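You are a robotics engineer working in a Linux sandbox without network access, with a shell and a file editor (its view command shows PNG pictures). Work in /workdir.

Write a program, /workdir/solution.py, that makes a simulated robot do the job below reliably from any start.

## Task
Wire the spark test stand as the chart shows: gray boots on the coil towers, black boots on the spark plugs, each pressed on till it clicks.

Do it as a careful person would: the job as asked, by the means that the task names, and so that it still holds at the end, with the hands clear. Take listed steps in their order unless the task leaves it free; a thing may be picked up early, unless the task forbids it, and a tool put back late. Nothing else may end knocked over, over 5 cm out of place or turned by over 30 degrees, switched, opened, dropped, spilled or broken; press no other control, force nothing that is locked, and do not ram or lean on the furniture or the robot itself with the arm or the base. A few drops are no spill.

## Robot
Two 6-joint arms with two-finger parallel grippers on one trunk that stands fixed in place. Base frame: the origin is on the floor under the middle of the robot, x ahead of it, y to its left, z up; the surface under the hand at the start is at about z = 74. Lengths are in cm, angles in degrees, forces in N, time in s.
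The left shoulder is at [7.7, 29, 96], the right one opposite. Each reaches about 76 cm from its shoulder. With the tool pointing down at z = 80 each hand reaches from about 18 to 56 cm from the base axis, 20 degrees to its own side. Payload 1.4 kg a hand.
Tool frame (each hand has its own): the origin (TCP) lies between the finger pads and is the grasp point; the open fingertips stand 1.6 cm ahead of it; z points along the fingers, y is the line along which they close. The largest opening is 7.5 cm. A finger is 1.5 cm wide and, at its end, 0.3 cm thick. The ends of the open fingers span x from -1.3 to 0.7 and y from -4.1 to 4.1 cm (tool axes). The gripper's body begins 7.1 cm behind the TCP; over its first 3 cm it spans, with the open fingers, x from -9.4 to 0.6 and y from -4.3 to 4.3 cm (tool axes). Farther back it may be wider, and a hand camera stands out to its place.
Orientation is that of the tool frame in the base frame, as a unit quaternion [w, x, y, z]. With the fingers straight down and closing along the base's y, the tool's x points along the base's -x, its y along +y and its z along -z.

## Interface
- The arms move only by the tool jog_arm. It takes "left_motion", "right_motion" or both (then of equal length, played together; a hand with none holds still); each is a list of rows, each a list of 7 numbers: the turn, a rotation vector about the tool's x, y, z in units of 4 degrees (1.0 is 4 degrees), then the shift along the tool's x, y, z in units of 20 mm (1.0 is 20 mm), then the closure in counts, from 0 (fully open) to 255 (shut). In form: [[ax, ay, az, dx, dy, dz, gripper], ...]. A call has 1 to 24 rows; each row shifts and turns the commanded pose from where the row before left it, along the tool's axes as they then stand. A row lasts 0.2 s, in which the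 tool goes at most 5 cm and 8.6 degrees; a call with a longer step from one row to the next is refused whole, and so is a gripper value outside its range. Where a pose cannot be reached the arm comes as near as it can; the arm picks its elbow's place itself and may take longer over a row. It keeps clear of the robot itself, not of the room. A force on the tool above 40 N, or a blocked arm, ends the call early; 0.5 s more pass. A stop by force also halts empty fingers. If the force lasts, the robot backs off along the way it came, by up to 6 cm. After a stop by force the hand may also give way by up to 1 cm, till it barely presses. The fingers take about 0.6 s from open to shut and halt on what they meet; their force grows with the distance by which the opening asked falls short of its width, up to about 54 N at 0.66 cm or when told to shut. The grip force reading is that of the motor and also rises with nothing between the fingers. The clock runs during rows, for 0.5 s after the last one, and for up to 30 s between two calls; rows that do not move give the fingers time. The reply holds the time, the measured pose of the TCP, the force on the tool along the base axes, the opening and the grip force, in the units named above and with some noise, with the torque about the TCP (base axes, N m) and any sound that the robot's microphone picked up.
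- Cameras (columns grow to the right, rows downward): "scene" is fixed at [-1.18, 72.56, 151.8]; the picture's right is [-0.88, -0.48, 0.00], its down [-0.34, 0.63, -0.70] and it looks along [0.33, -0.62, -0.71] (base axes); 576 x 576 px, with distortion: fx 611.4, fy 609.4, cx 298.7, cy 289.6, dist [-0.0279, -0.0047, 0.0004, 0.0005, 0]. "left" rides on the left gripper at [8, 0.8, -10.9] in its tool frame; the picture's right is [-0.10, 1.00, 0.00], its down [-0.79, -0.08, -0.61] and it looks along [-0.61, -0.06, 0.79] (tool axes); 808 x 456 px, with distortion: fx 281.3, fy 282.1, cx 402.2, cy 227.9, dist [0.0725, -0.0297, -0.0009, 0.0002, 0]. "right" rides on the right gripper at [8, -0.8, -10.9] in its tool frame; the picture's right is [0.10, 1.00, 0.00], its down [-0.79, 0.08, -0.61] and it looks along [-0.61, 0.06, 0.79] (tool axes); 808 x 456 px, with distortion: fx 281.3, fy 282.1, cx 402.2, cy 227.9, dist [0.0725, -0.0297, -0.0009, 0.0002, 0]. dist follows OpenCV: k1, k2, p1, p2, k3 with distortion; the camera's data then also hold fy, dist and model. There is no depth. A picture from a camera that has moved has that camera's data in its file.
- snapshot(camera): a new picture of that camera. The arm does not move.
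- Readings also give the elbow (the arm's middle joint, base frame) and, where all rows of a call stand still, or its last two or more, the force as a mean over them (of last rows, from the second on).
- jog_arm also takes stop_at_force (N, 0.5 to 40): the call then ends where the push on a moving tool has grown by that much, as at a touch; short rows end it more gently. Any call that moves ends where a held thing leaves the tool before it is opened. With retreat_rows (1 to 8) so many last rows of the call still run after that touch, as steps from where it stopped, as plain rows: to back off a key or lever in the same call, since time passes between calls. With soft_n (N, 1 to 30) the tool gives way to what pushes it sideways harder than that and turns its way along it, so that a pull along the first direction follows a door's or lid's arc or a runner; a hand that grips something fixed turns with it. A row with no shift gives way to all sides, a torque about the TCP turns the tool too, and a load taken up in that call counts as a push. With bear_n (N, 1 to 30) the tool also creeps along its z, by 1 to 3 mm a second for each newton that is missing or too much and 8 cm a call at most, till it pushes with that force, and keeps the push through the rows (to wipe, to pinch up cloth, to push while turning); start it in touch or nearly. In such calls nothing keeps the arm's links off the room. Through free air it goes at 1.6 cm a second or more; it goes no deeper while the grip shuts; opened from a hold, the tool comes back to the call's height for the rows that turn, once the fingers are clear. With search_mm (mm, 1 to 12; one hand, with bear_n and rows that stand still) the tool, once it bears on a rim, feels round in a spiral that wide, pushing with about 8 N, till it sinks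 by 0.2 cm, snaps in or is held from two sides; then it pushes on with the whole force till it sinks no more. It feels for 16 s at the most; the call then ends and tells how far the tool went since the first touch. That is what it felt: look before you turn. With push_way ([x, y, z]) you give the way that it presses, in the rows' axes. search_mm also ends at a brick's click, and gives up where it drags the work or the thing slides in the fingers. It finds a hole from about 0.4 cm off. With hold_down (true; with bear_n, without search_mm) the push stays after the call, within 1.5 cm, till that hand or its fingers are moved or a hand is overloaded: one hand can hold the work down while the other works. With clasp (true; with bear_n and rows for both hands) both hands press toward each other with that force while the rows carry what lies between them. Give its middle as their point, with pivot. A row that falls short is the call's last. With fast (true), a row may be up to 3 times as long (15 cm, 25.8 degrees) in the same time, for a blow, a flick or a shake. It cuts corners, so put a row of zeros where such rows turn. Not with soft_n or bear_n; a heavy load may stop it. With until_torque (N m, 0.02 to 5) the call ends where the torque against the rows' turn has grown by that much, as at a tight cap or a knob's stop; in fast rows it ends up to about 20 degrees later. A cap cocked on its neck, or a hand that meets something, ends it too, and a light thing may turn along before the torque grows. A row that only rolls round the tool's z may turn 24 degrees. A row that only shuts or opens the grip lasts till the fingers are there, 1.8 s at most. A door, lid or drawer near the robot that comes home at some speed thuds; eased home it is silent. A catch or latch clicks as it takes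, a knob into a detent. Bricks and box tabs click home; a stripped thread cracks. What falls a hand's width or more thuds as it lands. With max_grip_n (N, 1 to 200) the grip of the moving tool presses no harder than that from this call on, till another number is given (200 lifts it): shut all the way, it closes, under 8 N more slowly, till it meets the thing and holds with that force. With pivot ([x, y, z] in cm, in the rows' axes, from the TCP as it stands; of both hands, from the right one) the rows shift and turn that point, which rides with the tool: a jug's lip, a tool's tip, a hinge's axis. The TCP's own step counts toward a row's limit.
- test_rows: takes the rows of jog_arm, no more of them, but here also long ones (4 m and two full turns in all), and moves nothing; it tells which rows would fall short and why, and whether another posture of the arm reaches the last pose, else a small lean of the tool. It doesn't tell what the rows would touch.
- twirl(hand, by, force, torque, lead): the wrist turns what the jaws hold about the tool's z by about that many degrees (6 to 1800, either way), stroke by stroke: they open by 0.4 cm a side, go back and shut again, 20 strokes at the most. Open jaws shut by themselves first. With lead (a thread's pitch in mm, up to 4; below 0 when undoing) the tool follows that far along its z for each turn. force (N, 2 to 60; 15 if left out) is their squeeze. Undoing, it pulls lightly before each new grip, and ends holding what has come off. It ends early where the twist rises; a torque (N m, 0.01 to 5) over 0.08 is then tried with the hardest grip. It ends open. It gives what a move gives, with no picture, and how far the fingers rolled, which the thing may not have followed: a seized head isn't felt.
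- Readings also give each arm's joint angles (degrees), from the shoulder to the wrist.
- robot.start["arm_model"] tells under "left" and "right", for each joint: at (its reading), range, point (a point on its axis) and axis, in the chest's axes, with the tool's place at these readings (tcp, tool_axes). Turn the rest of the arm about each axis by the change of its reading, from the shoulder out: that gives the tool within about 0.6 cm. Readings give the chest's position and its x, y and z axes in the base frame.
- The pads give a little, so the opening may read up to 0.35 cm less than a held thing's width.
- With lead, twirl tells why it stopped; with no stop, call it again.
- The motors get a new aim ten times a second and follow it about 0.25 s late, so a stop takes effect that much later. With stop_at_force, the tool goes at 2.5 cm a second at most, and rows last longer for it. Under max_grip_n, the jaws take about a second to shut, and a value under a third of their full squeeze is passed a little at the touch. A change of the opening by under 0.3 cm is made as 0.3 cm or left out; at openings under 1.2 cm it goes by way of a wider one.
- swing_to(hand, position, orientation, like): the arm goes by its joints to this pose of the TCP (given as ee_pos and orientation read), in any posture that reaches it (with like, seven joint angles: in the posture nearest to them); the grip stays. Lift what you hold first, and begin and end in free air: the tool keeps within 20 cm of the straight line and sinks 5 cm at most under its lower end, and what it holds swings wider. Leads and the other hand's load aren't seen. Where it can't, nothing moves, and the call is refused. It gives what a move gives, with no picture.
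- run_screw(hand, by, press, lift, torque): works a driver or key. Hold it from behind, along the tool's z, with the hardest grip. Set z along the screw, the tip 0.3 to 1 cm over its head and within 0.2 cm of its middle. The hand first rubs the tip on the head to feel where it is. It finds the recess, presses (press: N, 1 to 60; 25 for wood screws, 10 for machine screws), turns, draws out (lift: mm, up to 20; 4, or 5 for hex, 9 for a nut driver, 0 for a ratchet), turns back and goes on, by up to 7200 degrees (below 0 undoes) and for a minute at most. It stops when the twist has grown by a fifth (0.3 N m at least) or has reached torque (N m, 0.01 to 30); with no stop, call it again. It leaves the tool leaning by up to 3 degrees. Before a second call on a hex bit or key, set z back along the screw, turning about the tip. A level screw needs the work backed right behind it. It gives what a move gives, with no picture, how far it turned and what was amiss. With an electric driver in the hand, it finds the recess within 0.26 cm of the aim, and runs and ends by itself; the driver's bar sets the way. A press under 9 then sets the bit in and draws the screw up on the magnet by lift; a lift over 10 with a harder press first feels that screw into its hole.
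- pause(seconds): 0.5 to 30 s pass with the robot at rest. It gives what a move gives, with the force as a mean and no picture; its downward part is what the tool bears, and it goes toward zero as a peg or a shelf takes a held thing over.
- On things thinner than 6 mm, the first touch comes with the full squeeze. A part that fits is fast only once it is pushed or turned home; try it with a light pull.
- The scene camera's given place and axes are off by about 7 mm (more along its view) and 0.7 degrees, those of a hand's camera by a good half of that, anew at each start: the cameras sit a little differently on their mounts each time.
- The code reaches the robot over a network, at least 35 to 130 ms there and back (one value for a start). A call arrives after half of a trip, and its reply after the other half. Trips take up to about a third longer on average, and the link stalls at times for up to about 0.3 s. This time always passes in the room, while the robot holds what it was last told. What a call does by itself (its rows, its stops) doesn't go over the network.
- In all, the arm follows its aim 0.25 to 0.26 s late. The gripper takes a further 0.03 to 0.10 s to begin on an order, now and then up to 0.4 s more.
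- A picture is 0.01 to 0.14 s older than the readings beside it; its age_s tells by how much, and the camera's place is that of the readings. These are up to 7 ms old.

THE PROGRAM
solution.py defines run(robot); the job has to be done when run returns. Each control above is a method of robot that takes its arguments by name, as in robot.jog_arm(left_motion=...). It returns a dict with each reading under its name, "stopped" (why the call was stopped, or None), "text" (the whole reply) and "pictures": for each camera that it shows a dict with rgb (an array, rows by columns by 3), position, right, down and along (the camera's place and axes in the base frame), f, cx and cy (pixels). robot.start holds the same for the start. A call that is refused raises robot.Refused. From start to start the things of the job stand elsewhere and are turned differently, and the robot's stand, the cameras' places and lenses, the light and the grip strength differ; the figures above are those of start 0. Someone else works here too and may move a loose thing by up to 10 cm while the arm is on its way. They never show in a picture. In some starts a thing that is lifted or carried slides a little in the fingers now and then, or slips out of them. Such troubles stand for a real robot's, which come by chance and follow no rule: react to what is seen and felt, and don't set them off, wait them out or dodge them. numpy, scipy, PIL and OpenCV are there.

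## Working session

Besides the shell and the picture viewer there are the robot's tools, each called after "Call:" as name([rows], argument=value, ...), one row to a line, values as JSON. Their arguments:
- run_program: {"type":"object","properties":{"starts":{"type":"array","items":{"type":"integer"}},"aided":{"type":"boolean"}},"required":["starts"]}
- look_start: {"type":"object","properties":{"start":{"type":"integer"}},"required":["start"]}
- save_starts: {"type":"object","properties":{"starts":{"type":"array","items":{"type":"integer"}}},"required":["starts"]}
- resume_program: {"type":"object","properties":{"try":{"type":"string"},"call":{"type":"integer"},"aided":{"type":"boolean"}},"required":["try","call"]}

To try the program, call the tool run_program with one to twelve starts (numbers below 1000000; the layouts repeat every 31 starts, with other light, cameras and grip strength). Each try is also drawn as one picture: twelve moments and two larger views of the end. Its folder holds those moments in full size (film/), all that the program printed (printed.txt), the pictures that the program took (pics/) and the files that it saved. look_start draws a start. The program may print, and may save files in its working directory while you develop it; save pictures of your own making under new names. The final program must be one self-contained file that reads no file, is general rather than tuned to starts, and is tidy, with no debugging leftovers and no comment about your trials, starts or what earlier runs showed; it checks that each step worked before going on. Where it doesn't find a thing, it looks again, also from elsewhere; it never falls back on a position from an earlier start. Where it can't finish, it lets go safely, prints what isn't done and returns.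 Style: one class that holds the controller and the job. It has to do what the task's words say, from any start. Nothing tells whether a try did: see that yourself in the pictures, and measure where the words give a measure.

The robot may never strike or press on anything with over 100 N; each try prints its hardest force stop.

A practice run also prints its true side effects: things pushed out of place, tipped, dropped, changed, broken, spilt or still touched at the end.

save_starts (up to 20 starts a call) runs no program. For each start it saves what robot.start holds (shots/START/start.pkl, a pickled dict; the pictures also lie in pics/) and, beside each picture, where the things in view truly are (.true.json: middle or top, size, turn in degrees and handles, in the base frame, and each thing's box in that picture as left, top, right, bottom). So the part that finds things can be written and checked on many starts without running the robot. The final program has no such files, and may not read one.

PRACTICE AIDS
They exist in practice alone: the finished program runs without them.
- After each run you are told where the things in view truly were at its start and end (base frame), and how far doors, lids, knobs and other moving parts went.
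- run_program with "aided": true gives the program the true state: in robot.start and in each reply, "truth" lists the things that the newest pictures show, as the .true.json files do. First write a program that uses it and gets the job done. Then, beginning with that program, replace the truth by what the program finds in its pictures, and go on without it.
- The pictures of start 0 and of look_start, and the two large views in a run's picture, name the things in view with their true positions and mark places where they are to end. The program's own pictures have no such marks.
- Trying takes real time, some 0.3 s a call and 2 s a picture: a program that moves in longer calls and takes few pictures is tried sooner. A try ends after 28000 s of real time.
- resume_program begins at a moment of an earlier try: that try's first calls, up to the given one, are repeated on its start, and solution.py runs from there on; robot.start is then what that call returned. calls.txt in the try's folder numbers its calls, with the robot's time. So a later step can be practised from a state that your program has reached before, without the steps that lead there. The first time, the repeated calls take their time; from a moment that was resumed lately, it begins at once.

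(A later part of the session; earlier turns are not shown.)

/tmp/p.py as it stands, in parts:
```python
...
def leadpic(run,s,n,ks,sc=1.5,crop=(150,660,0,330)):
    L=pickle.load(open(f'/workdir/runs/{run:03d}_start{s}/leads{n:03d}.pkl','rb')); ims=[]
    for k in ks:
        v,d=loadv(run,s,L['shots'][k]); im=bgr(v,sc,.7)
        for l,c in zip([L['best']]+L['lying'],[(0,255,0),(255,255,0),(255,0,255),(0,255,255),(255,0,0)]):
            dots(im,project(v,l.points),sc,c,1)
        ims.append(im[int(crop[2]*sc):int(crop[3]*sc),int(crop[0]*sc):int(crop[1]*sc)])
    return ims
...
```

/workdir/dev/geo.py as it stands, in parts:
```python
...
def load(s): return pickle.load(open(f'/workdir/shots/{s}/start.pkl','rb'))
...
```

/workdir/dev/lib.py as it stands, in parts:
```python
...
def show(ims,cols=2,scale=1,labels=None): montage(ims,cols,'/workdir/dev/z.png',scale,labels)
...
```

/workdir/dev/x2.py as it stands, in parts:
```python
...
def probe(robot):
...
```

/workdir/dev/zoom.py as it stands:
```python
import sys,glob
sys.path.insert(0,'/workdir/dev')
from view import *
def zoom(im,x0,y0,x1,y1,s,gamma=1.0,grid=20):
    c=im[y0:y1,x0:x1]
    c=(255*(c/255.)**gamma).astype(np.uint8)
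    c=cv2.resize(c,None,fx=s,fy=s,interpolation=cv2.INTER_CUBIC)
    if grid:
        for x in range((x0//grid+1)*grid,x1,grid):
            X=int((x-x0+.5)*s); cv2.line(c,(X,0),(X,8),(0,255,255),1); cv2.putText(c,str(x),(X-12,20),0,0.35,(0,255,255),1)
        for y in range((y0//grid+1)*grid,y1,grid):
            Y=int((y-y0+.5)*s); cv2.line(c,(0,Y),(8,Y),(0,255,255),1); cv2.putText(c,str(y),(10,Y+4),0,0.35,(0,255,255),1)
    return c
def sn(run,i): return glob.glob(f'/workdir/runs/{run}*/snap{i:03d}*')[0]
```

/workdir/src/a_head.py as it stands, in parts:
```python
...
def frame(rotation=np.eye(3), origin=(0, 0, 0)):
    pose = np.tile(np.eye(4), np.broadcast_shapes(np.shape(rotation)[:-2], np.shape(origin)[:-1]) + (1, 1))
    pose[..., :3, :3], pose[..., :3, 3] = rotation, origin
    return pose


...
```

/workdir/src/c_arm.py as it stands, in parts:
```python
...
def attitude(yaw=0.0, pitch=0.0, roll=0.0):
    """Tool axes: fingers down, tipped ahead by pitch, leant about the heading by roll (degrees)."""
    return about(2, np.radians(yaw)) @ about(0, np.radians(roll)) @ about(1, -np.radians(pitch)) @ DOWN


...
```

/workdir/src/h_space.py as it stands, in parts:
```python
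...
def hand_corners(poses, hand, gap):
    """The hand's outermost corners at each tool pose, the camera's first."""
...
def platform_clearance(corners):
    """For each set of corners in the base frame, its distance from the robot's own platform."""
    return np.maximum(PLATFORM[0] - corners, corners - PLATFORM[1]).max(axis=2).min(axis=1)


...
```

Call:
run_program(starts=[0,337,340,83,313])

```text
start 0: the program ran to its end; ended at 22 s after 282 calls; force stops 0; side effects: none; picture: runs/032_start0/film.png
truly, at the start (base frame, cm): red ignition lead middle [35.6, 47.1, 74.8]; gray boot middle [29.0, 37.8, 75.0], turned 159.0 degrees; black boot middle [41.0, 36.8, 75.0], turned -153.0 degrees; red ignition lead middle [23.7, -25.0, 74.5]; gray boot middle [28.2, -15.9, 75.0], turned -18.0 degrees; black boot middle [31.8, -18.2, 74.9], turned 16.0 degrees; red ignition lead middle [33.8, 34.5, 74.5]; gray boot middle [29.6, 25.3, 75.0], turned 8.0 degrees; black boot middle [33.9, 23.9, 74.9], turned 2.0 degrees; red ignition lead middle [34.1, -30.3, 74.8]; gray boot middle [34.5, -20.2, 75.1], turned -85.0 degrees; black boot middle [30.1, -20.6, 76.1], turned -91.0 degrees; red ignition lead middle [42.6, 41.7, 74.5]; gray boot middle [45.4, 32.1, 75.1], turned 102.0 degrees; black boot middle [49.4, 33.7, 74.9], turned -158.0 degrees; red ignition lead middle [44.9, -23.4, 74.5]
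truly, at the end (base frame, cm): red ignition lead middle [35.6, 47.1, 74.8]; gray boot middle [29.0, 37.8, 75.0], turned 159.0 degrees; black boot middle [41.0, 36.8, 75.0], turned -153.0 degrees; red ignition lead middle [23.7, -25.0, 74.5]; gray boot middle [28.2, -15.9, 75.0], turned -18.0 degrees; black boot middle [31.8, -18.2, 74.9], turned 16.0 degrees; red ignition lead middle [33.8, 34.5, 74.5]; gray boot middle [29.6, 25.3, 75.0], turned 8.0 degrees; black boot middle [33.9, 23.9, 74.9], turned 2.0 degrees; red ignition lead middle [34.1, -30.3, 74.8]; gray boot middle [34.5, -20.2, 75.1], turned -85.0 degrees; black boot middle [30.1, -20.6, 76.1], turned -91.0 degrees; red ignition lead middle [42.6, 41.7, 74.5]; gray boot middle [45.4, 32.1, 75.1], turned 102.0 degrees; black boot middle [49.4, 33.7, 74.9], turned -158.0 degrees; red ignition lead middle [44.9, -23.4, 74.5]

start 337: the program ran to its end; ended at 133 s after 72 calls; force stops 0; side effects: none; picture: runs/032_start337/film.png
truly, at the start (base frame, cm): red ignition lead middle [21.8, 24.8, 74.5]; gray boot middle [23.7, 14.9, 75.0], turned -168.0 degrees; black boot middle [28.0, 16.2, 74.9], turned -158.0 degrees; red ignition lead middle [26.8, -38.6, 74.5]; gray boot middle [25.4, -28.6, 75.0], turned 13.0 degrees; black boot middle [29.9, -28.5, 74.9], turned 20.0 degrees; red ignition lead middle [35.8, 30.9, 74.5]; gray boot middle [36.2, 20.8, 75.0], turned 40.0 degrees; black boot middle [40.5, 21.5, 74.9], turned 121.0 degrees; red ignition lead middle [41.5, -39.3, 74.9]; gray boot middle [35.4, -32.2, 75.1], turned 17.0 degrees; black boot middle [36.6, -30.2, 74.9], turned 25.0 degrees; red ignition lead middle [57.5, 25.4, 74.5]; gray boot middle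 [59.4, 17.3, 75.0], turned 4.0 degrees; black boot middle [63.8, 16.7, 74.9], turned 172.0 degrees; red ignition lead middle [43.9, -39.4, 75.4]
truly, at the end (base frame, cm): red ignition lead middle [21.8, 24.8, 74.5]; gray boot middle [23.7, 14.9, 75.0], turned -168.0 degrees; black boot middle [28.0, 16.2, 74.9], turned -158.0 degrees; red ignition lead middle [26.8, -38.6, 74.5]; gray boot middle [25.4, -28.6, 75.0], turned 13.0 degrees; black boot middle [29.9, -28.5, 74.9], turned 20.0 degrees; red ignition lead middle [35.8, 30.9, 74.5]; gray boot middle [36.2, 20.8, 75.0], turned 40.0 degrees; black boot middle [40.5, 21.5, 74.9], turned 121.0 degrees; red ignition lead middle [46.8, -41.0, 74.5]; gray boot middle [39.3, -34.4, 75.0], turned 42.0 degrees; black boot middle [41.3, -32.1, 74.9], turned -160.0 degrees; red ignition lead middle [57.5, 25.4, 74.5]; gray boot middle [59.4, 17.3, 75.0], turned 4.0 degrees; black boot middle [63.8, 16.7, 74.9], turned 172.0 degrees; red ignition lead middle [50.6, -42.1, 76.8]

start 340: the program ran to its end; ended at 128 s after 61 calls; force stops 4, the hardest at 40 N; side effects: none; picture: runs/032_start340/film.png
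truly, at the start (base frame, cm): red ignition lead middle [24.6, 30.6, 74.5]; gray boot middle [25.8, 20.6, 75.0], turned 45.0 degrees; black boot middle [30.2, 21.6, 74.9], turned -170.0 degrees; red ignition lead middle [33.2, -40.0, 74.5]; gray boot middle [27.3, -31.8, 75.0], turned 42.0 degrees; black boot middle [31.2, -29.6, 74.9], turned 35.0 degrees; red ignition lead middle [34.6, 19.6, 74.5]; gray boot middle [28.7, 11.2, 75.0], turned -2.0 degrees; black boot middle [32.7, 9.4, 74.9], turned 76.0 degrees; red ignition lead middle [30.7, -31.1, 74.7]; gray boot middle [25.2, -22.2, 75.1], turned 40.0 degrees; black boot middle [29.6, -21.3, 74.9], turned 21.0 degrees; red ignition lead middle [53.6, 30.7, 74.7]; gray boot middle [44.4, 26.1, 75.2], turned -119.0 degrees; black boot middle [48.7, 20.9, 74.9], turned -11.0 degrees; red ignition lead middle [57.3, -31.4, 75.8]
truly, at the end (base frame, cm): red ignition lead middle [24.6, 30.6, 74.5]; gray boot middle [25.8, 20.6, 75.0], turned 45.0 degrees; black boot middle [30.2, 21.6, 74.9], turned -170.0 degrees; red ignition lead middle [33.2, -40.0, 74.5]; gray boot middle [27.3, -31.8, 75.0], turned 42.0 degrees; black boot middle [31.2, -29.6, 74.9], turned 35.0 degrees; red ignition lead middle [34.6, 19.6, 74.5]; gray boot middle [28.7, 11.2, 75.0], turned -2.0 degrees; black boot middle [32.7, 9.4, 74.9], turned 76.0 degrees; red ignition lead middle [30.7, -31.1, 74.7]; gray boot middle [25.2, -22.2, 75.1], turned 40.0 degrees; black boot middle [29.6, -21.3, 74.9], turned 21.0 degrees; red ignition lead middle [52.4, 30.7, 74.6]; gray boot middle [50.2, 21.5, 75.4], turned -94.0 degrees; black boot middle [48.0, 21.5, 74.9], turned 122.0 degrees; red ignition lead middle [57.3, -31.4, 75.8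]
<lambda>: the arm was stopped on its way

start 83: the program ran to its end; ended at 129 s after 71 calls; force stops 0; side effects: none; picture: runs/032_start83/film.png
truly, at the start (base frame, cm): red ignition lead middle [32.3, 44.8, 74.7]; gray boot middle [25.6, 37.0, 75.0], turned 146.0 degrees; black boot middle [30.7, 34.3, 75.0], turned -120.0 degrees; red ignition lead middle [29.1, -26.1, 74.5]; gray boot middle [25.2, -16.8, 75.0], turned 27.0 degrees; black boot middle [29.4, -15.5, 74.9], turned 35.0 degrees; red ignition lead middle [36.2, 41.1, 74.8]; gray boot middle [36.1, 31.0, 75.0], turned -169.0 degrees; black boot middle [39.6, 31.2, 74.9], turned -172.0 degrees; red ignition lead middle [33.5, -15.3, 74.5]; gray boot middle [28.7, -6.4, 75.0], turned 33.0 degrees; black boot middle [32.8, -4.8, 74.9], turned 41.0 degrees; red ignition lead middle [48.9, 44.6, 74.5]; gray boot middle [47.3, 34.7, 75.0], turned 29.0 degrees; black boot middle [51.7, 34.4, 74.9], turned 110.0 degrees; red ignition lead middle [43.6, -25.3, 74.5]
truly, at the end (base frame, cm): red ignition lead middle [26.0, 35.8, 75.5]; gray boot middle [23.0, 26.2, 75.2], turned -157.0 degrees; black boot middle [24.9, 25.7, 75.1], turned -153.0 degrees; red ignition lead middle [29.1, -26.1, 74.5]; gray boot middle [25.2, -16.8, 75.0], turned 27.0 degrees; black boot middle [29.4, -15.5, 74.9], turned 35.0 degrees; red ignition lead middle [27.0, 36.8, 74.6]; gray boot middle [33.4, 29.8, 75.1], turned -62.0 degrees; black boot middle [35.4, 31.2, 75.4], turned -12.0 degrees; red ignition lead middle [33.5, -15.3, 74.5]; gray boot middle [28.7, -6.4, 75.0], turned 33.0 degrees; black boot middle [32.8, -4.8, 74.9], turned 41.0 degrees; red ignition lead middle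 [48.9, 44.6, 74.5]; gray boot middle [47.3, 34.7, 75.0], turned 29.0 degrees; black boot middle [51.7, 34.4, 74.9], turned 110.0 degrees; red ignition lead middle [43.6, -25.3, 74.5]

start 313: the program ran to its end; ended at 72 s after 31 calls; force stops 0; side effects: none; picture: runs/032_start313/film.png
truly, at the start (base frame, cm): red ignition lead middle [22.9, 21.6, 74.5]; gray boot middle [18.2, 12.7, 75.0], turned 11.0 degrees; black boot middle [22.3, 11.0, 74.9], turned 163.0 degrees; red ignition lead middle [32.1, -48.2, 74.5]; gray boot middle [24.2, -42.1, 75.0], turned 44.0 degrees; black boot middle [27.5, -38.5, 74.9], turned 55.0 degrees; red ignition lead middle [26.6, 12.2, 74.5]; gray boot middle [24.8, 2.1, 75.1], turned 51.0 degrees; black boot middle [29.3, 2.2, 74.9], turned 136.0 degrees; red ignition lead middle [41.6, -43.1, 74.9]; gray boot middle [36.2, -35.1, 75.0], turned -140.0 degrees; black boot middle [37.8, -33.6, 74.9], turned -144.0 degrees; red ignition lead middle [54.5, 17.3, 74.5]; gray boot middle [49.7, 8.4, 75.0], turned 46.0 degrees; black boot middle [53.9, 6.7, 74.9], turned -10.0 degrees; red ignition lead middle [51.3, -39.2, 74.5]
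truly, at the end (base frame, cm): red ignition lead middle [22.9, 21.6, 74.5]; gray boot middle [18.2, 12.7, 75.0], turned 11.0 degrees; black boot middle [22.3, 11.0, 74.9], turned 163.0 degrees; red ignition lead middle [32.1, -48.2, 74.5]; gray boot middle [24.2, -42.1, 75.0], turned 44.0 degrees; black boot middle [27.5, -38.5, 74.9], turned 55.0 degrees; red ignition lead middle [26.6, 12.2, 74.5]; gray boot middle [24.8, 2.1, 75.1], turned 51.0 degrees; black boot middle [29.3, 2.2, 74.9], turned 136.0 degrees; red ignition lead middle [41.6, -43.1, 74.9]; red ignition lead middle [54.5, 17.3, 74.5]; gray boot middle [49.7, 8.4, 75.0], turned 46.0 degrees; black boot middle [53.9, 6.7, 74.9], turned -10.0 degrees; red ignition lead middle [51.3, -39.2, 74.5]; gray boot middle [49.0, -29.3, 75.0], turned 18.0 degrees; black boot middle [53.4, -28.8, 74.9], turned 26.0 degrees
```

```bash
cd /workdir; for s in 337 340 83 313; do echo == $s; grep "#\|!!\|follow\|Error\|squeeze" runs/032_start$s/log.txt | cut -c1-200; done; python - <<'E'
import cv2,glob,numpy as np
rows=[]
for s in (337,340,83):
    F=sorted(glob.glob(f'runs/032_start{s}/sc*.png')); print(F)
    ims=[cv2.imread(f) for f in F][:6]
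    c={337:(40,300,290,550),340:(170,430,0,260),83:(230,490,30,290)}[s]
    ims=[i[c[0]:c[1],c[2]:c[3]] for i in ims]; ims+= [0*ims[0]]*(6-len(ims)); rows.append(np.hstack(ims))
cv2.imwrite('dev/z.png',cv2.resize(np.vstack(rows),None,fx=1.2,fy=1.2,interpolation=cv2.INTER_CUBIC))
E
```

```text
== 337
    # LEAD look 8 g[-12.31  15.93   1.28] yaw-61 up4 m1.04 wing 1 ends 2 others 3
    # BENEATH [0. 0. 0. 0.]
    # LEAD look 12 g[-10.76 -27.64   1.12] yaw86 up0 m1.04 wing -1 ends 2 others 3
    # BENEATH [0.   0.   1.   0.97]
    # PINCHPLAN cost 1.24 [  6.3  -43.13   1.88] y-41 l5 p12
    # PINCHPLAN cost 0.44 [  6.43 -37.75   2.1 ] y-127 l0 p-0
    # PINCH look 13
    squeeze gap 0.63 26.6
    follow c40 [  6.38 -37.42   4.4 ] y-127 l-0 p0 F [0.1, -0.6, -2.5] gap 0.63
    follow c41 [  6.26 -37.26  23.8 ] y-127 l-0 p0 F [-0.2, 0.9, -2.1] gap 0.63
    follow c42 [  7.48 -32.76  24.08] y-126 l-0 p0 F [-3.8, 1.2, -2.7] gap 0.63
    follow c43 [ 17.88 -34.03  21.38] y-126 l1 p-0 F [-5.4, 0.7, -2.6] gap 0.63
    follow c44 [ 15.19 -40.    11.17] y-127 l-1 p0 F [-6.2, 1.9, -0.5] gap 0.63
    follow c45 [ 14.43 -41.49   4.45] y-127 l-0 p0 F [-3.2, 1.5, 0.8] gap 0.63
    follow c46 [ 14.37 -41.44   2.98] y-127 l-0 p0 F [0.6, 1.5, 3.9] gap 0.63
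    # LEAD look 17 g[-10.72 -27.6    1.17] yaw86 up0 m1.04 wing -1 ends 2 others 3
    # BENEATH [0. 0. 1. 0.]
== 340
    # LEAD look 8 g[-7.2  17.16  1.04] yaw-109 up3 m1.04 wing 1 ends 2 others 3
    # BENEATH [0.   0.   1.   0.91]
    # PINCHPLAN cost 0.71 [23.34 38.25  1.77] y52 l0 p12
    # PINCHPLAN cost 0.65 [13.05 39.95  1.66] y-80 l0 p-0
    # PINCH look 9
    squeeze gap 0.58 52.9
    follow c26 [12.79 39.9   3.58] y-80 l-0 p-0 F [1.9, 0.9, -1.9] gap 0.58
    follow c27 [11.71 39.94 23.81] y-80 l-0 p-0 F [3.0, 0.6, -0.7] gap 0.58
    follow c28 [10.91 24.67 23.81] y-110 l-0 p-0 F [0.3, 0.1, -1.0] gap 0.58
    follow c29 [27.39 18.85 22.31] y-110 l22 p0 F [-9.5, 3.6, -6.0] gap 0.58
      !! call 30 stopped in row 1 (left hand): the force on the tool passed its limit at 40 N (the readings are from after the stop); the commanded pose is now the measured one ['stopped in row 1 (lef
    follow c30 [27.91 18.63 19.96] y-110 l22 p-0 F [-29.1, 12.7, -19.3] gap 0.58
    # NOTE c30 look 9 the arm was stopped on its way
      !! call 31 stopped in row 19 (left hand): the force on the tool passed its limit at 40 N (the readings are from after the stop); the commanded pose is now the measured one ['stopped in row 19 (l
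      !! call 33 stopped in row 3 (left hand): the force on the tool passed its limit at 40 N (the readings are from after the stop); the commanded pose is now the measured one ['stopped in row 3 (lef
      !! call 34 stopped in row 2 (left hand): the force on the tool passed its limit at 40 N (the readings are from after the stop); the commanded pose is now the measured one ['stopped in row 2 (lef
      !! swing 36
    # LEAD look 13 g[-7.16 17.24  0.96] yaw-111 up-0 m1.01 wing 1 ends 2 others 3
    # BENEATH [0. 0. 0. 0.]
    # LEAD look 17 g[-11.52 -16.16   0.75] yaw101 up3 m0.92 wing -1 ends 2 others 3
    # BENEATH [0.   0.   0.81 1.  ]
== 83
    # LEAD look 8 g[10.89 25.85  0.79] yaw-89 up-0 m1.04 wing 1 ends 2 others 3
    # BENEATH [0.   0.97 0.   0.93]
    # PINCHPLAN cost 0.63 [ 1.72 35.86  1.66] y-80 l0 p-0
    # PINCHPLAN cost 0.62 [-4.23 40.61  1.66] y49 l0 p-0
    # PINCH look 9
      !! call 25 stopped in row 3 (left hand): the force on the tool changed by as much as was asked; the commanded pose now lies on the row's line, as far along as the tool got ["stopped in row 3 (le
    squeeze gap 0.55 53.4
    follow c28 [-4.48 40.7   3.81] y49 l0 p-1 F [0.5, -0.5, -1.9] gap 0.55
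    follow c29 [-11.65  35.4   23.79] y49 l0 p-0 F [0.3, 0.5, -1.3] gap 0.55
    follow c30 [-7.13 22.88 23.59] y79 l0 p-1 F [2.8, 0.6, 1.6] gap 0.55
    follow c31 [-10.11  22.75  20.66] y79 l0 p-1 F [2.8, 0.6, 0.9] gap 0.55
    follow c32 [-10.3   28.63  10.71] y79 l0 p-0 F [-3.4, -1.0, -0.6] gap 0.55
    follow c33 [-10.93  30.84   3.51] y79 l1 p-1 F [-2.9, -2.0, 2.1] gap 0.55
    follow c34 [-10.87  30.86   2.2 ] y79 l0 p-0 F [0.2, 0.7, 1.0] gap 0.55
      !! swing 40
    # LEAD look 13 g[-13.29  17.12   1.09] yaw-97 up-4 m1.04 wing 1 ends 2 others 3
    # BENEATH [0. 0. 0. 1.]
    # LEAD look 17 g[ -7.5  -15.41   0.89] yaw106 up-1 m1.04 wing -1 ends 2 others 3
    # BENEATH [0. 0. 0. 0.]
== 313
    # LEAD look 8 g[-13.18  23.67   0.84] yaw-104 up0 m1.04 wing 1 ends 2 others 3
    # BENEATH [0.   0.96 0.94 0.  ]
    # LEAD look 12 g[ 17.68 -18.36   0.63] yaw94 up3 m1.04 wing -1 ends 2 others 3
    # BENEATH [0. 0. 0. 0.]
['runs/032_start337/sc01f.png', 'runs/032_start337/sc02f.png', 'runs/032_start337/sc03f.png', 'runs/032_start337/sc04f.png', 'runs/032_start337/sc05f.png', 'runs/032_start337/sc06f.png', 'runs/032_start337/sc07e.png']
['runs/032_start340/sc01f.png', 'runs/032_start340/sc02f.png', 'runs/032_start340/sc03f.png', 'runs/032_start340/sc04e.png']
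['runs/032_start83/sc01f.png', 'runs/032_start83/sc02f.png', 'runs/032_start83/sc03f.png', 'runs/032_start83/sc04f.png', 'runs/032_start83/sc05f.png', 'runs/032_start83/sc06f.png', 'runs/032_start83/sc07e.png']
```

View /workdir/dev/z.png

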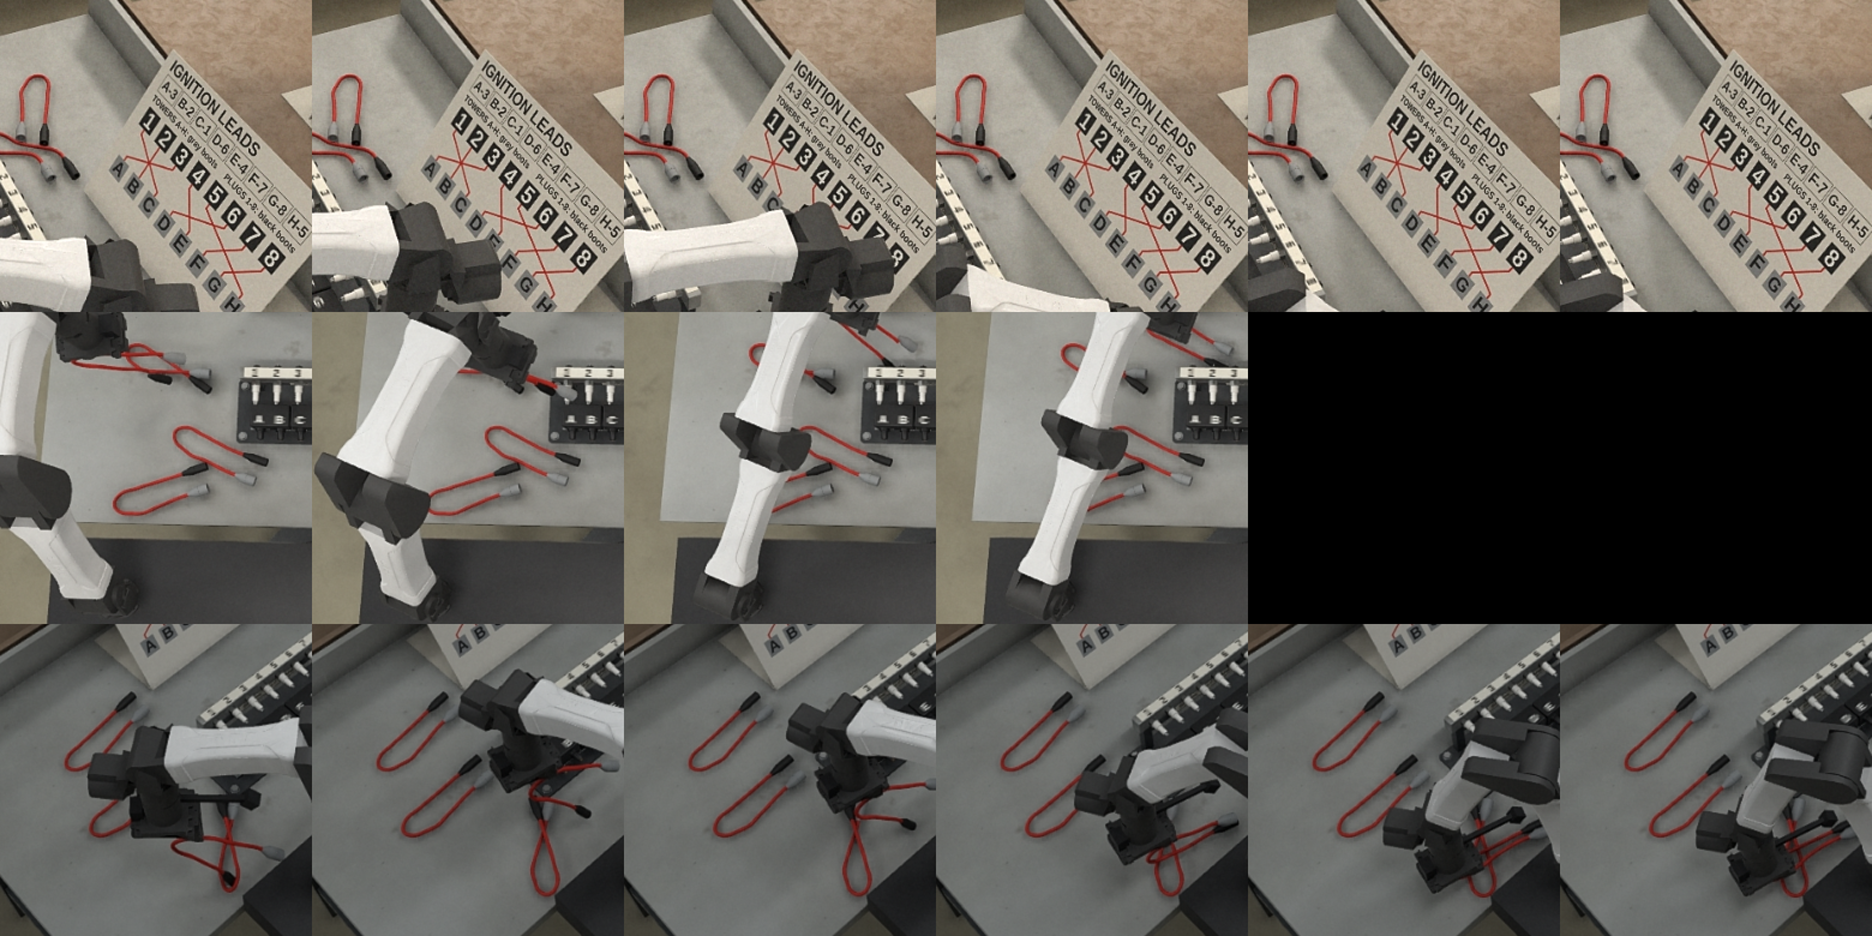

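```bash
cd /workdir/dev; python - <<'E'
from vv import *
import glob,lp
ims=[]
for s,ks in ((337,(1,3,4)),(340,(1,2,3)),(83,(1,3,4))):
    for k in ks: ims.append(cv2.resize(cv2.imread(glob.glob(f'/workdir/runs/032_start{s}/ha{k:02d}*.png')[0])[:400,100:708],None,fx=.85,fy=.85))
for s,n,k in ((337,17,2),(340,13,2),(83,13,3)):
    ims.append(cv2.resize(lp.leadpic(32,s,n,[k],1,(100,708,0,400))[0],None,fx=.85,fy=.85))
show(ims,3,1,['']*12)
E
```

```text
(no output)
```

View /workdir/dev/z.png

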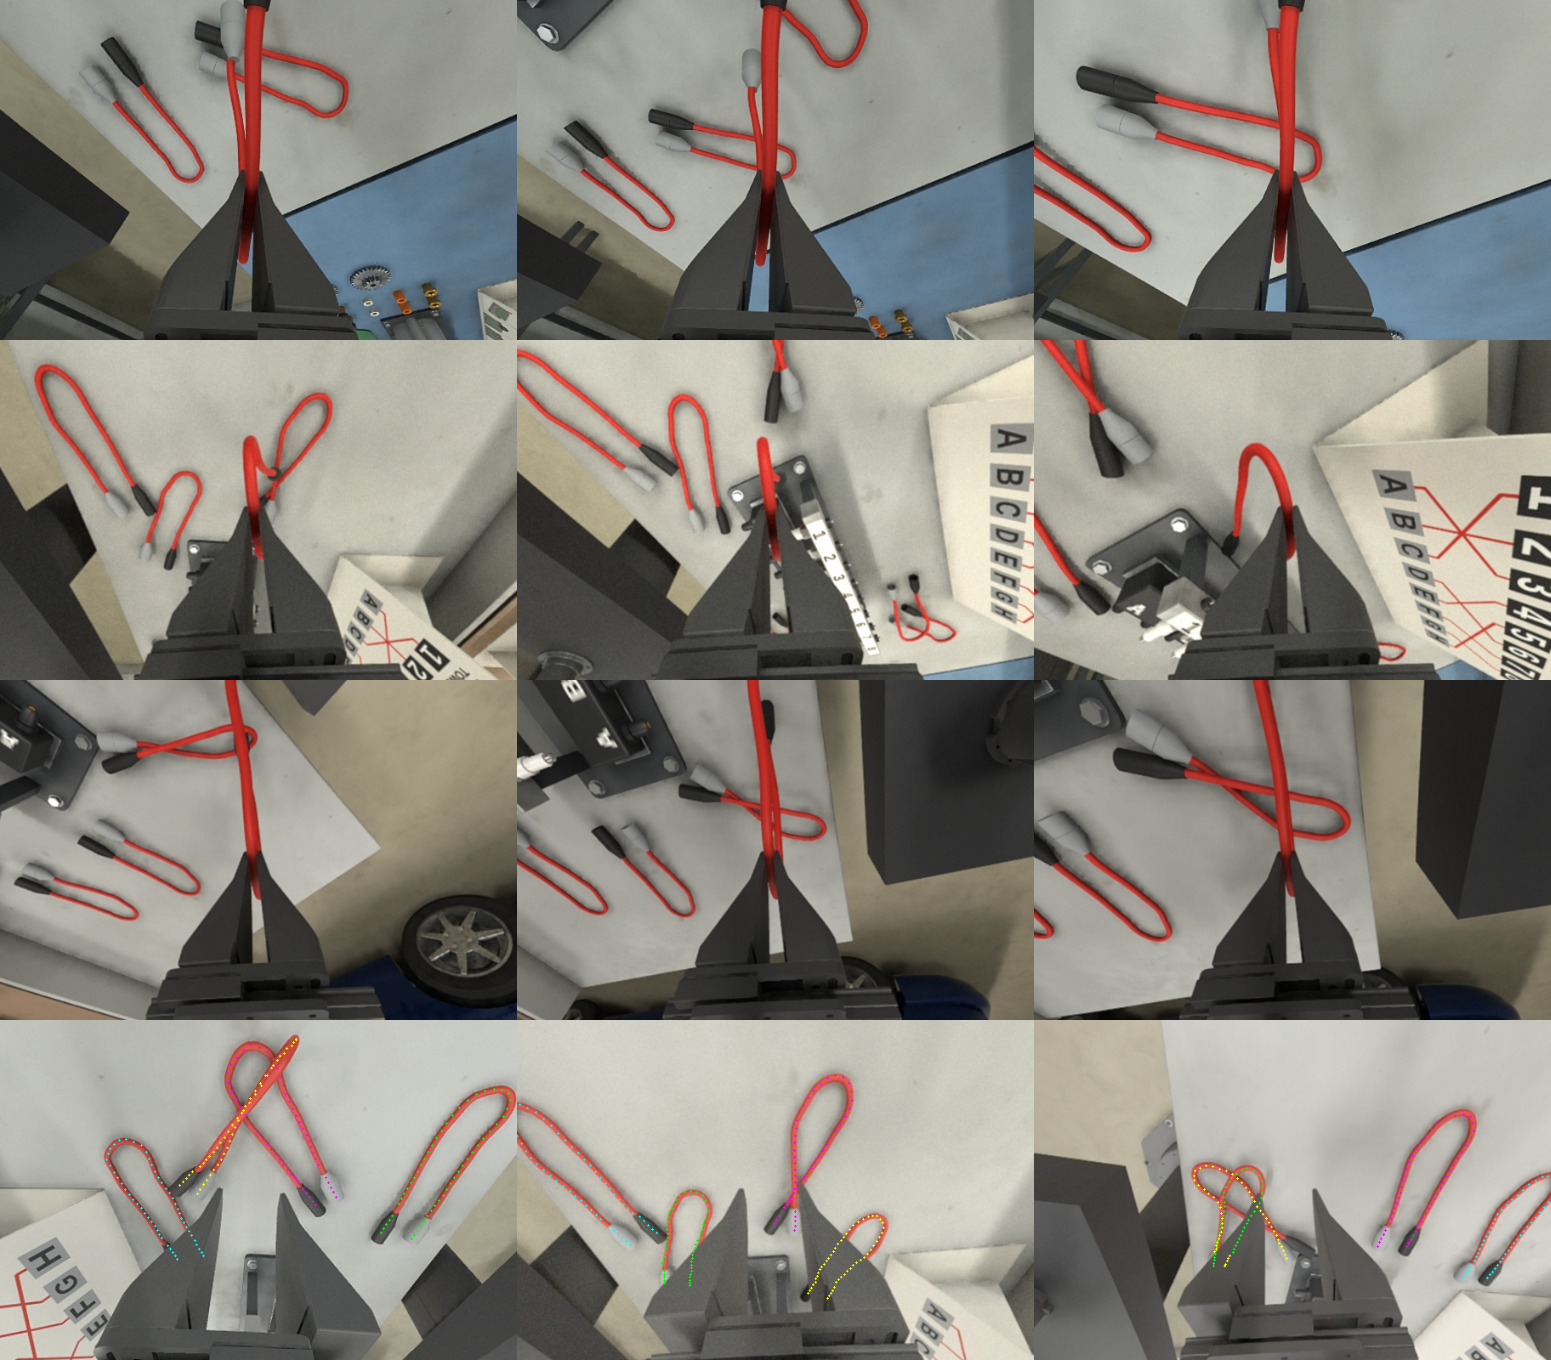

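```bash
cd /workdir/dev; cat > t52.py <<'E'
from lib import *
import collections
P=pickle.load(open('/workdir/runs/032_start0/probe.pkl','rb'))
print(collections.Counter(p[5] for p in P))
for att in sorted({p[0] for p in P}):
    print(att)
    for z in (95,90,86,83,81,79,77):
        s=''
        for y in range(-42,-14,3):
            e=[p for p in P if p[0]==att and p[1]==y and p[2]==z]
            if not e: s+='      --      '; continue
            e=e[0]; T=frame(attitude(*att),[e[3],y,z])[None]
            c=platform_clearance(hand_corners(T,'right',3.2))[0]
            s+=f" {e[3]:5.1f}{'B' if 'body' in e[5] else 'o'}({c:5.1f})" if e[4]>1 else '     row1     '
        print(z,s)
E
python t52.py
```

```text
Counter({"the arm would meet the robot's body": 235})
(-35, 5, 0)
95       --            --        15.0B(  7.6)  15.3B(  7.6)  14.7B(  7.6)  14.8B(  7.6)      --            --            --            --      
90       --        19.7B(  2.6)  20.9B(  3.4)  20.3B(  2.8)  16.6B(  2.6)  16.1B(  2.6)  15.2B(  2.6)      --            --            --      
86   18.0B(  1.0)  21.1B(  3.1)  22.3B(  4.3)  22.0B(  4.0)  19.9B(  1.9)  18.1B(  0.6)  18.1B(  0.6)  18.1B(  0.6)  18.1B(  0.6)  18.1B(  0.6)
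83   18.3B(  0.9)  21.3B(  2.2)  22.5B(  3.2)  22.4B(  3.1)  20.0B(  2.0)  18.8B(  0.8)  18.8B(  0.8)  18.8B(  0.8)  18.8B(  0.8)  18.8B(  0.8)
81   18.5B(  0.7)  20.3B(  1.0)  21.6B(  2.1)  21.4B(  2.0)  19.4B(  0.2)  19.4B(  0.2)  19.4B(  0.2)  19.4B(  0.2)  19.4B(  0.2)  19.4B(  0.2)
79   18.6B(  0.6)  19.6B(  0.1)  19.9B(  0.4)  19.7B(  0.2)  19.6B(  0.1)  19.6B(  0.1)  19.6B(  0.1)  19.6B(  0.1)  19.6B(  0.1)  19.6B(  0.1)
77   19.0B(  0.4)  20.1B(  0.4)  20.5B(  0.4)  20.3B(  0.4)  20.3B(  0.4)  19.7B(  0.2)  19.7B(  0.2)  19.7B(  0.2)  19.7B(  0.2)  19.7B(  0.2)
(0, -4, 0)
95       --            --            --            --        15.7B(  7.6)  14.2B(  7.6)      --            --            --            --      
90       --            --            --        19.2B(  2.7)  20.0B(  3.2)  19.6B(  2.8)  15.7B(  2.6)      --            --            --      
86   17.2B(  0.4)  17.3B(  0.5)  17.3B(  0.5)  20.9B(  4.1)  21.7B(  4.9)  21.3B(  4.5)  19.6B(  2.8)  17.3B(  0.5)  17.3B(  0.5)  17.3B(  0.5)
83   17.2B(  0.4)  17.3B(  0.5)  17.3B(  0.5)  20.9B(  4.1)  22.1B(  5.3)  21.6B(  4.8)  20.3B(  3.5)  17.3B(  0.5)  17.3B(  0.5)  17.2B(  0.4)
81   17.2B(  0.6)  17.2B(  0.6)  17.3B(  0.7)  20.6B(  3.8)  21.8B(  5.0)  21.4B(  4.6)  20.0B(  3.2)  17.3B(  0.7)  17.3B(  0.7)  17.2B(  0.6)
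79   17.1B(  0.6)  17.1B(  0.6)  17.1B(  0.6)  18.9B(  2.3)  20.4B(  3.3)  20.1B(  3.3)  17.9B(  1.3)  17.0B(  0.6)  17.1B(  0.6)  17.1B(  0.6)
77   16.9B(  0.6)  16.9B(  0.6)  18.0B(  1.3)  19.1B(  1.3)  19.5B(  1.3)  19.0B(  1.3)  18.4B(  1.3)  17.6B(  1.3)  16.9B(  0.6)  16.9B(  0.6)
(0, 15, 0)
95       --            --            --        17.6B(  7.5)  19.8B(  7.5)  18.7B(  7.5)      --            --            --            --      
90       --            --        14.9B(  2.5)  23.7B(  6.7)  24.8B(  7.8)  24.3B(  7.3)  22.3B(  5.3)      --            --            --      
86   16.9B(  0.6)  16.9B(  0.6)  20.0B(  3.0)  24.9B(  6.7)  25.9B(  7.4)  25.5B(  7.0)  24.3B(  6.3)  17.0B(  0.7)  16.9B(  0.6)  16.9B(  0.6)
83   17.7B(  0.7)  17.8B(  0.8)  18.4B(  1.4)  23.7B(  4.5)  24.6B(  4.5)  24.4B(  4.5)  22.9B(  4.4)  17.8B(  0.8)  17.8B(  0.8)  17.7B(  0.7)
81   18.3B(  0.3)  18.3B(  0.3)  20.6B(  2.1)  22.4B(  2.5)  23.1B(  2.5)  22.9B(  2.5)  21.6B(  2.5)  19.9B(  1.7)  18.3B(  0.3)  18.4B(  0.4)
79   18.8B(  0.3)  21.0B(  0.5)  22.6B(  0.5)  23.4B(  0.5)  23.5B(  0.5)  23.3B(  0.5)  23.0B(  0.5)  22.3B(  0.5)  20.3B(  0.5)  18.9B(  0.4)
77   29.0B(  0.0)  29.0B(  0.0)  29.0B(  0.0)  29.0B(  0.0)  29.0B(  0.0)  29.0B(  0.0)  29.0B(  0.0)  29.0B(  0.0)  29.0B(  0.0)  29.0B(  0.0)
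(60, 10, 0)
95       --            --            --        15.1B(  7.5)  15.6B(  7.5)  14.6B(  7.5)      --            --            --            --      
90       --            --        15.4B(  2.5)  16.8B(  2.5)  17.3B(  2.5)  16.3B(  2.5)  15.3B(  2.5)  16.7B(  2.5)  17.0B(  2.5)  14.9B(  2.5)
86   18.4B(  0.6)  18.4B(  0.6)  18.4B(  0.6)  18.4B(  0.6)  18.4B(  0.6)  18.4B(  0.6)  18.4B(  0.6)  18.4B(  0.6)  18.4B(  0.6)  18.4B(  0.6)
83   19.5B(  1.0)  19.5B(  1.0)  19.5B(  1.0)  19.5B(  1.0)  19.5B(  1.0)  19.5B(  1.0)  19.5B(  1.0)  19.5B(  1.0)  19.5B(  1.0)  19.5B(  1.0)
81   20.4B(  0.1)  20.4B(  0.1)  20.4B(  0.1)  20.4B(  0.1)  20.4B(  0.1)  20.4B(  0.1)  20.4B(  0.1)  20.4B(  0.1)  20.4B(  0.1)  20.4B(  0.1)
79   20.8B(  0.1)  20.8B(  0.1)  20.8B(  0.1)  20.8B(  0.1)  20.8B(  0.1)  20.8B(  0.1)  20.8B(  0.1)  20.8B(  0.1)  20.8B(  0.1)  20.8B(  0.1)
77   20.8B(  0.1)  20.8B(  0.1)  20.8B(  0.1)  21.5B(  0.2)  21.5B( -0.3)  21.5B( -0.3)  21.5B( -0.3)  21.6B( -0.2)  21.6B( -0.2)  21.6B( -0.2)
```

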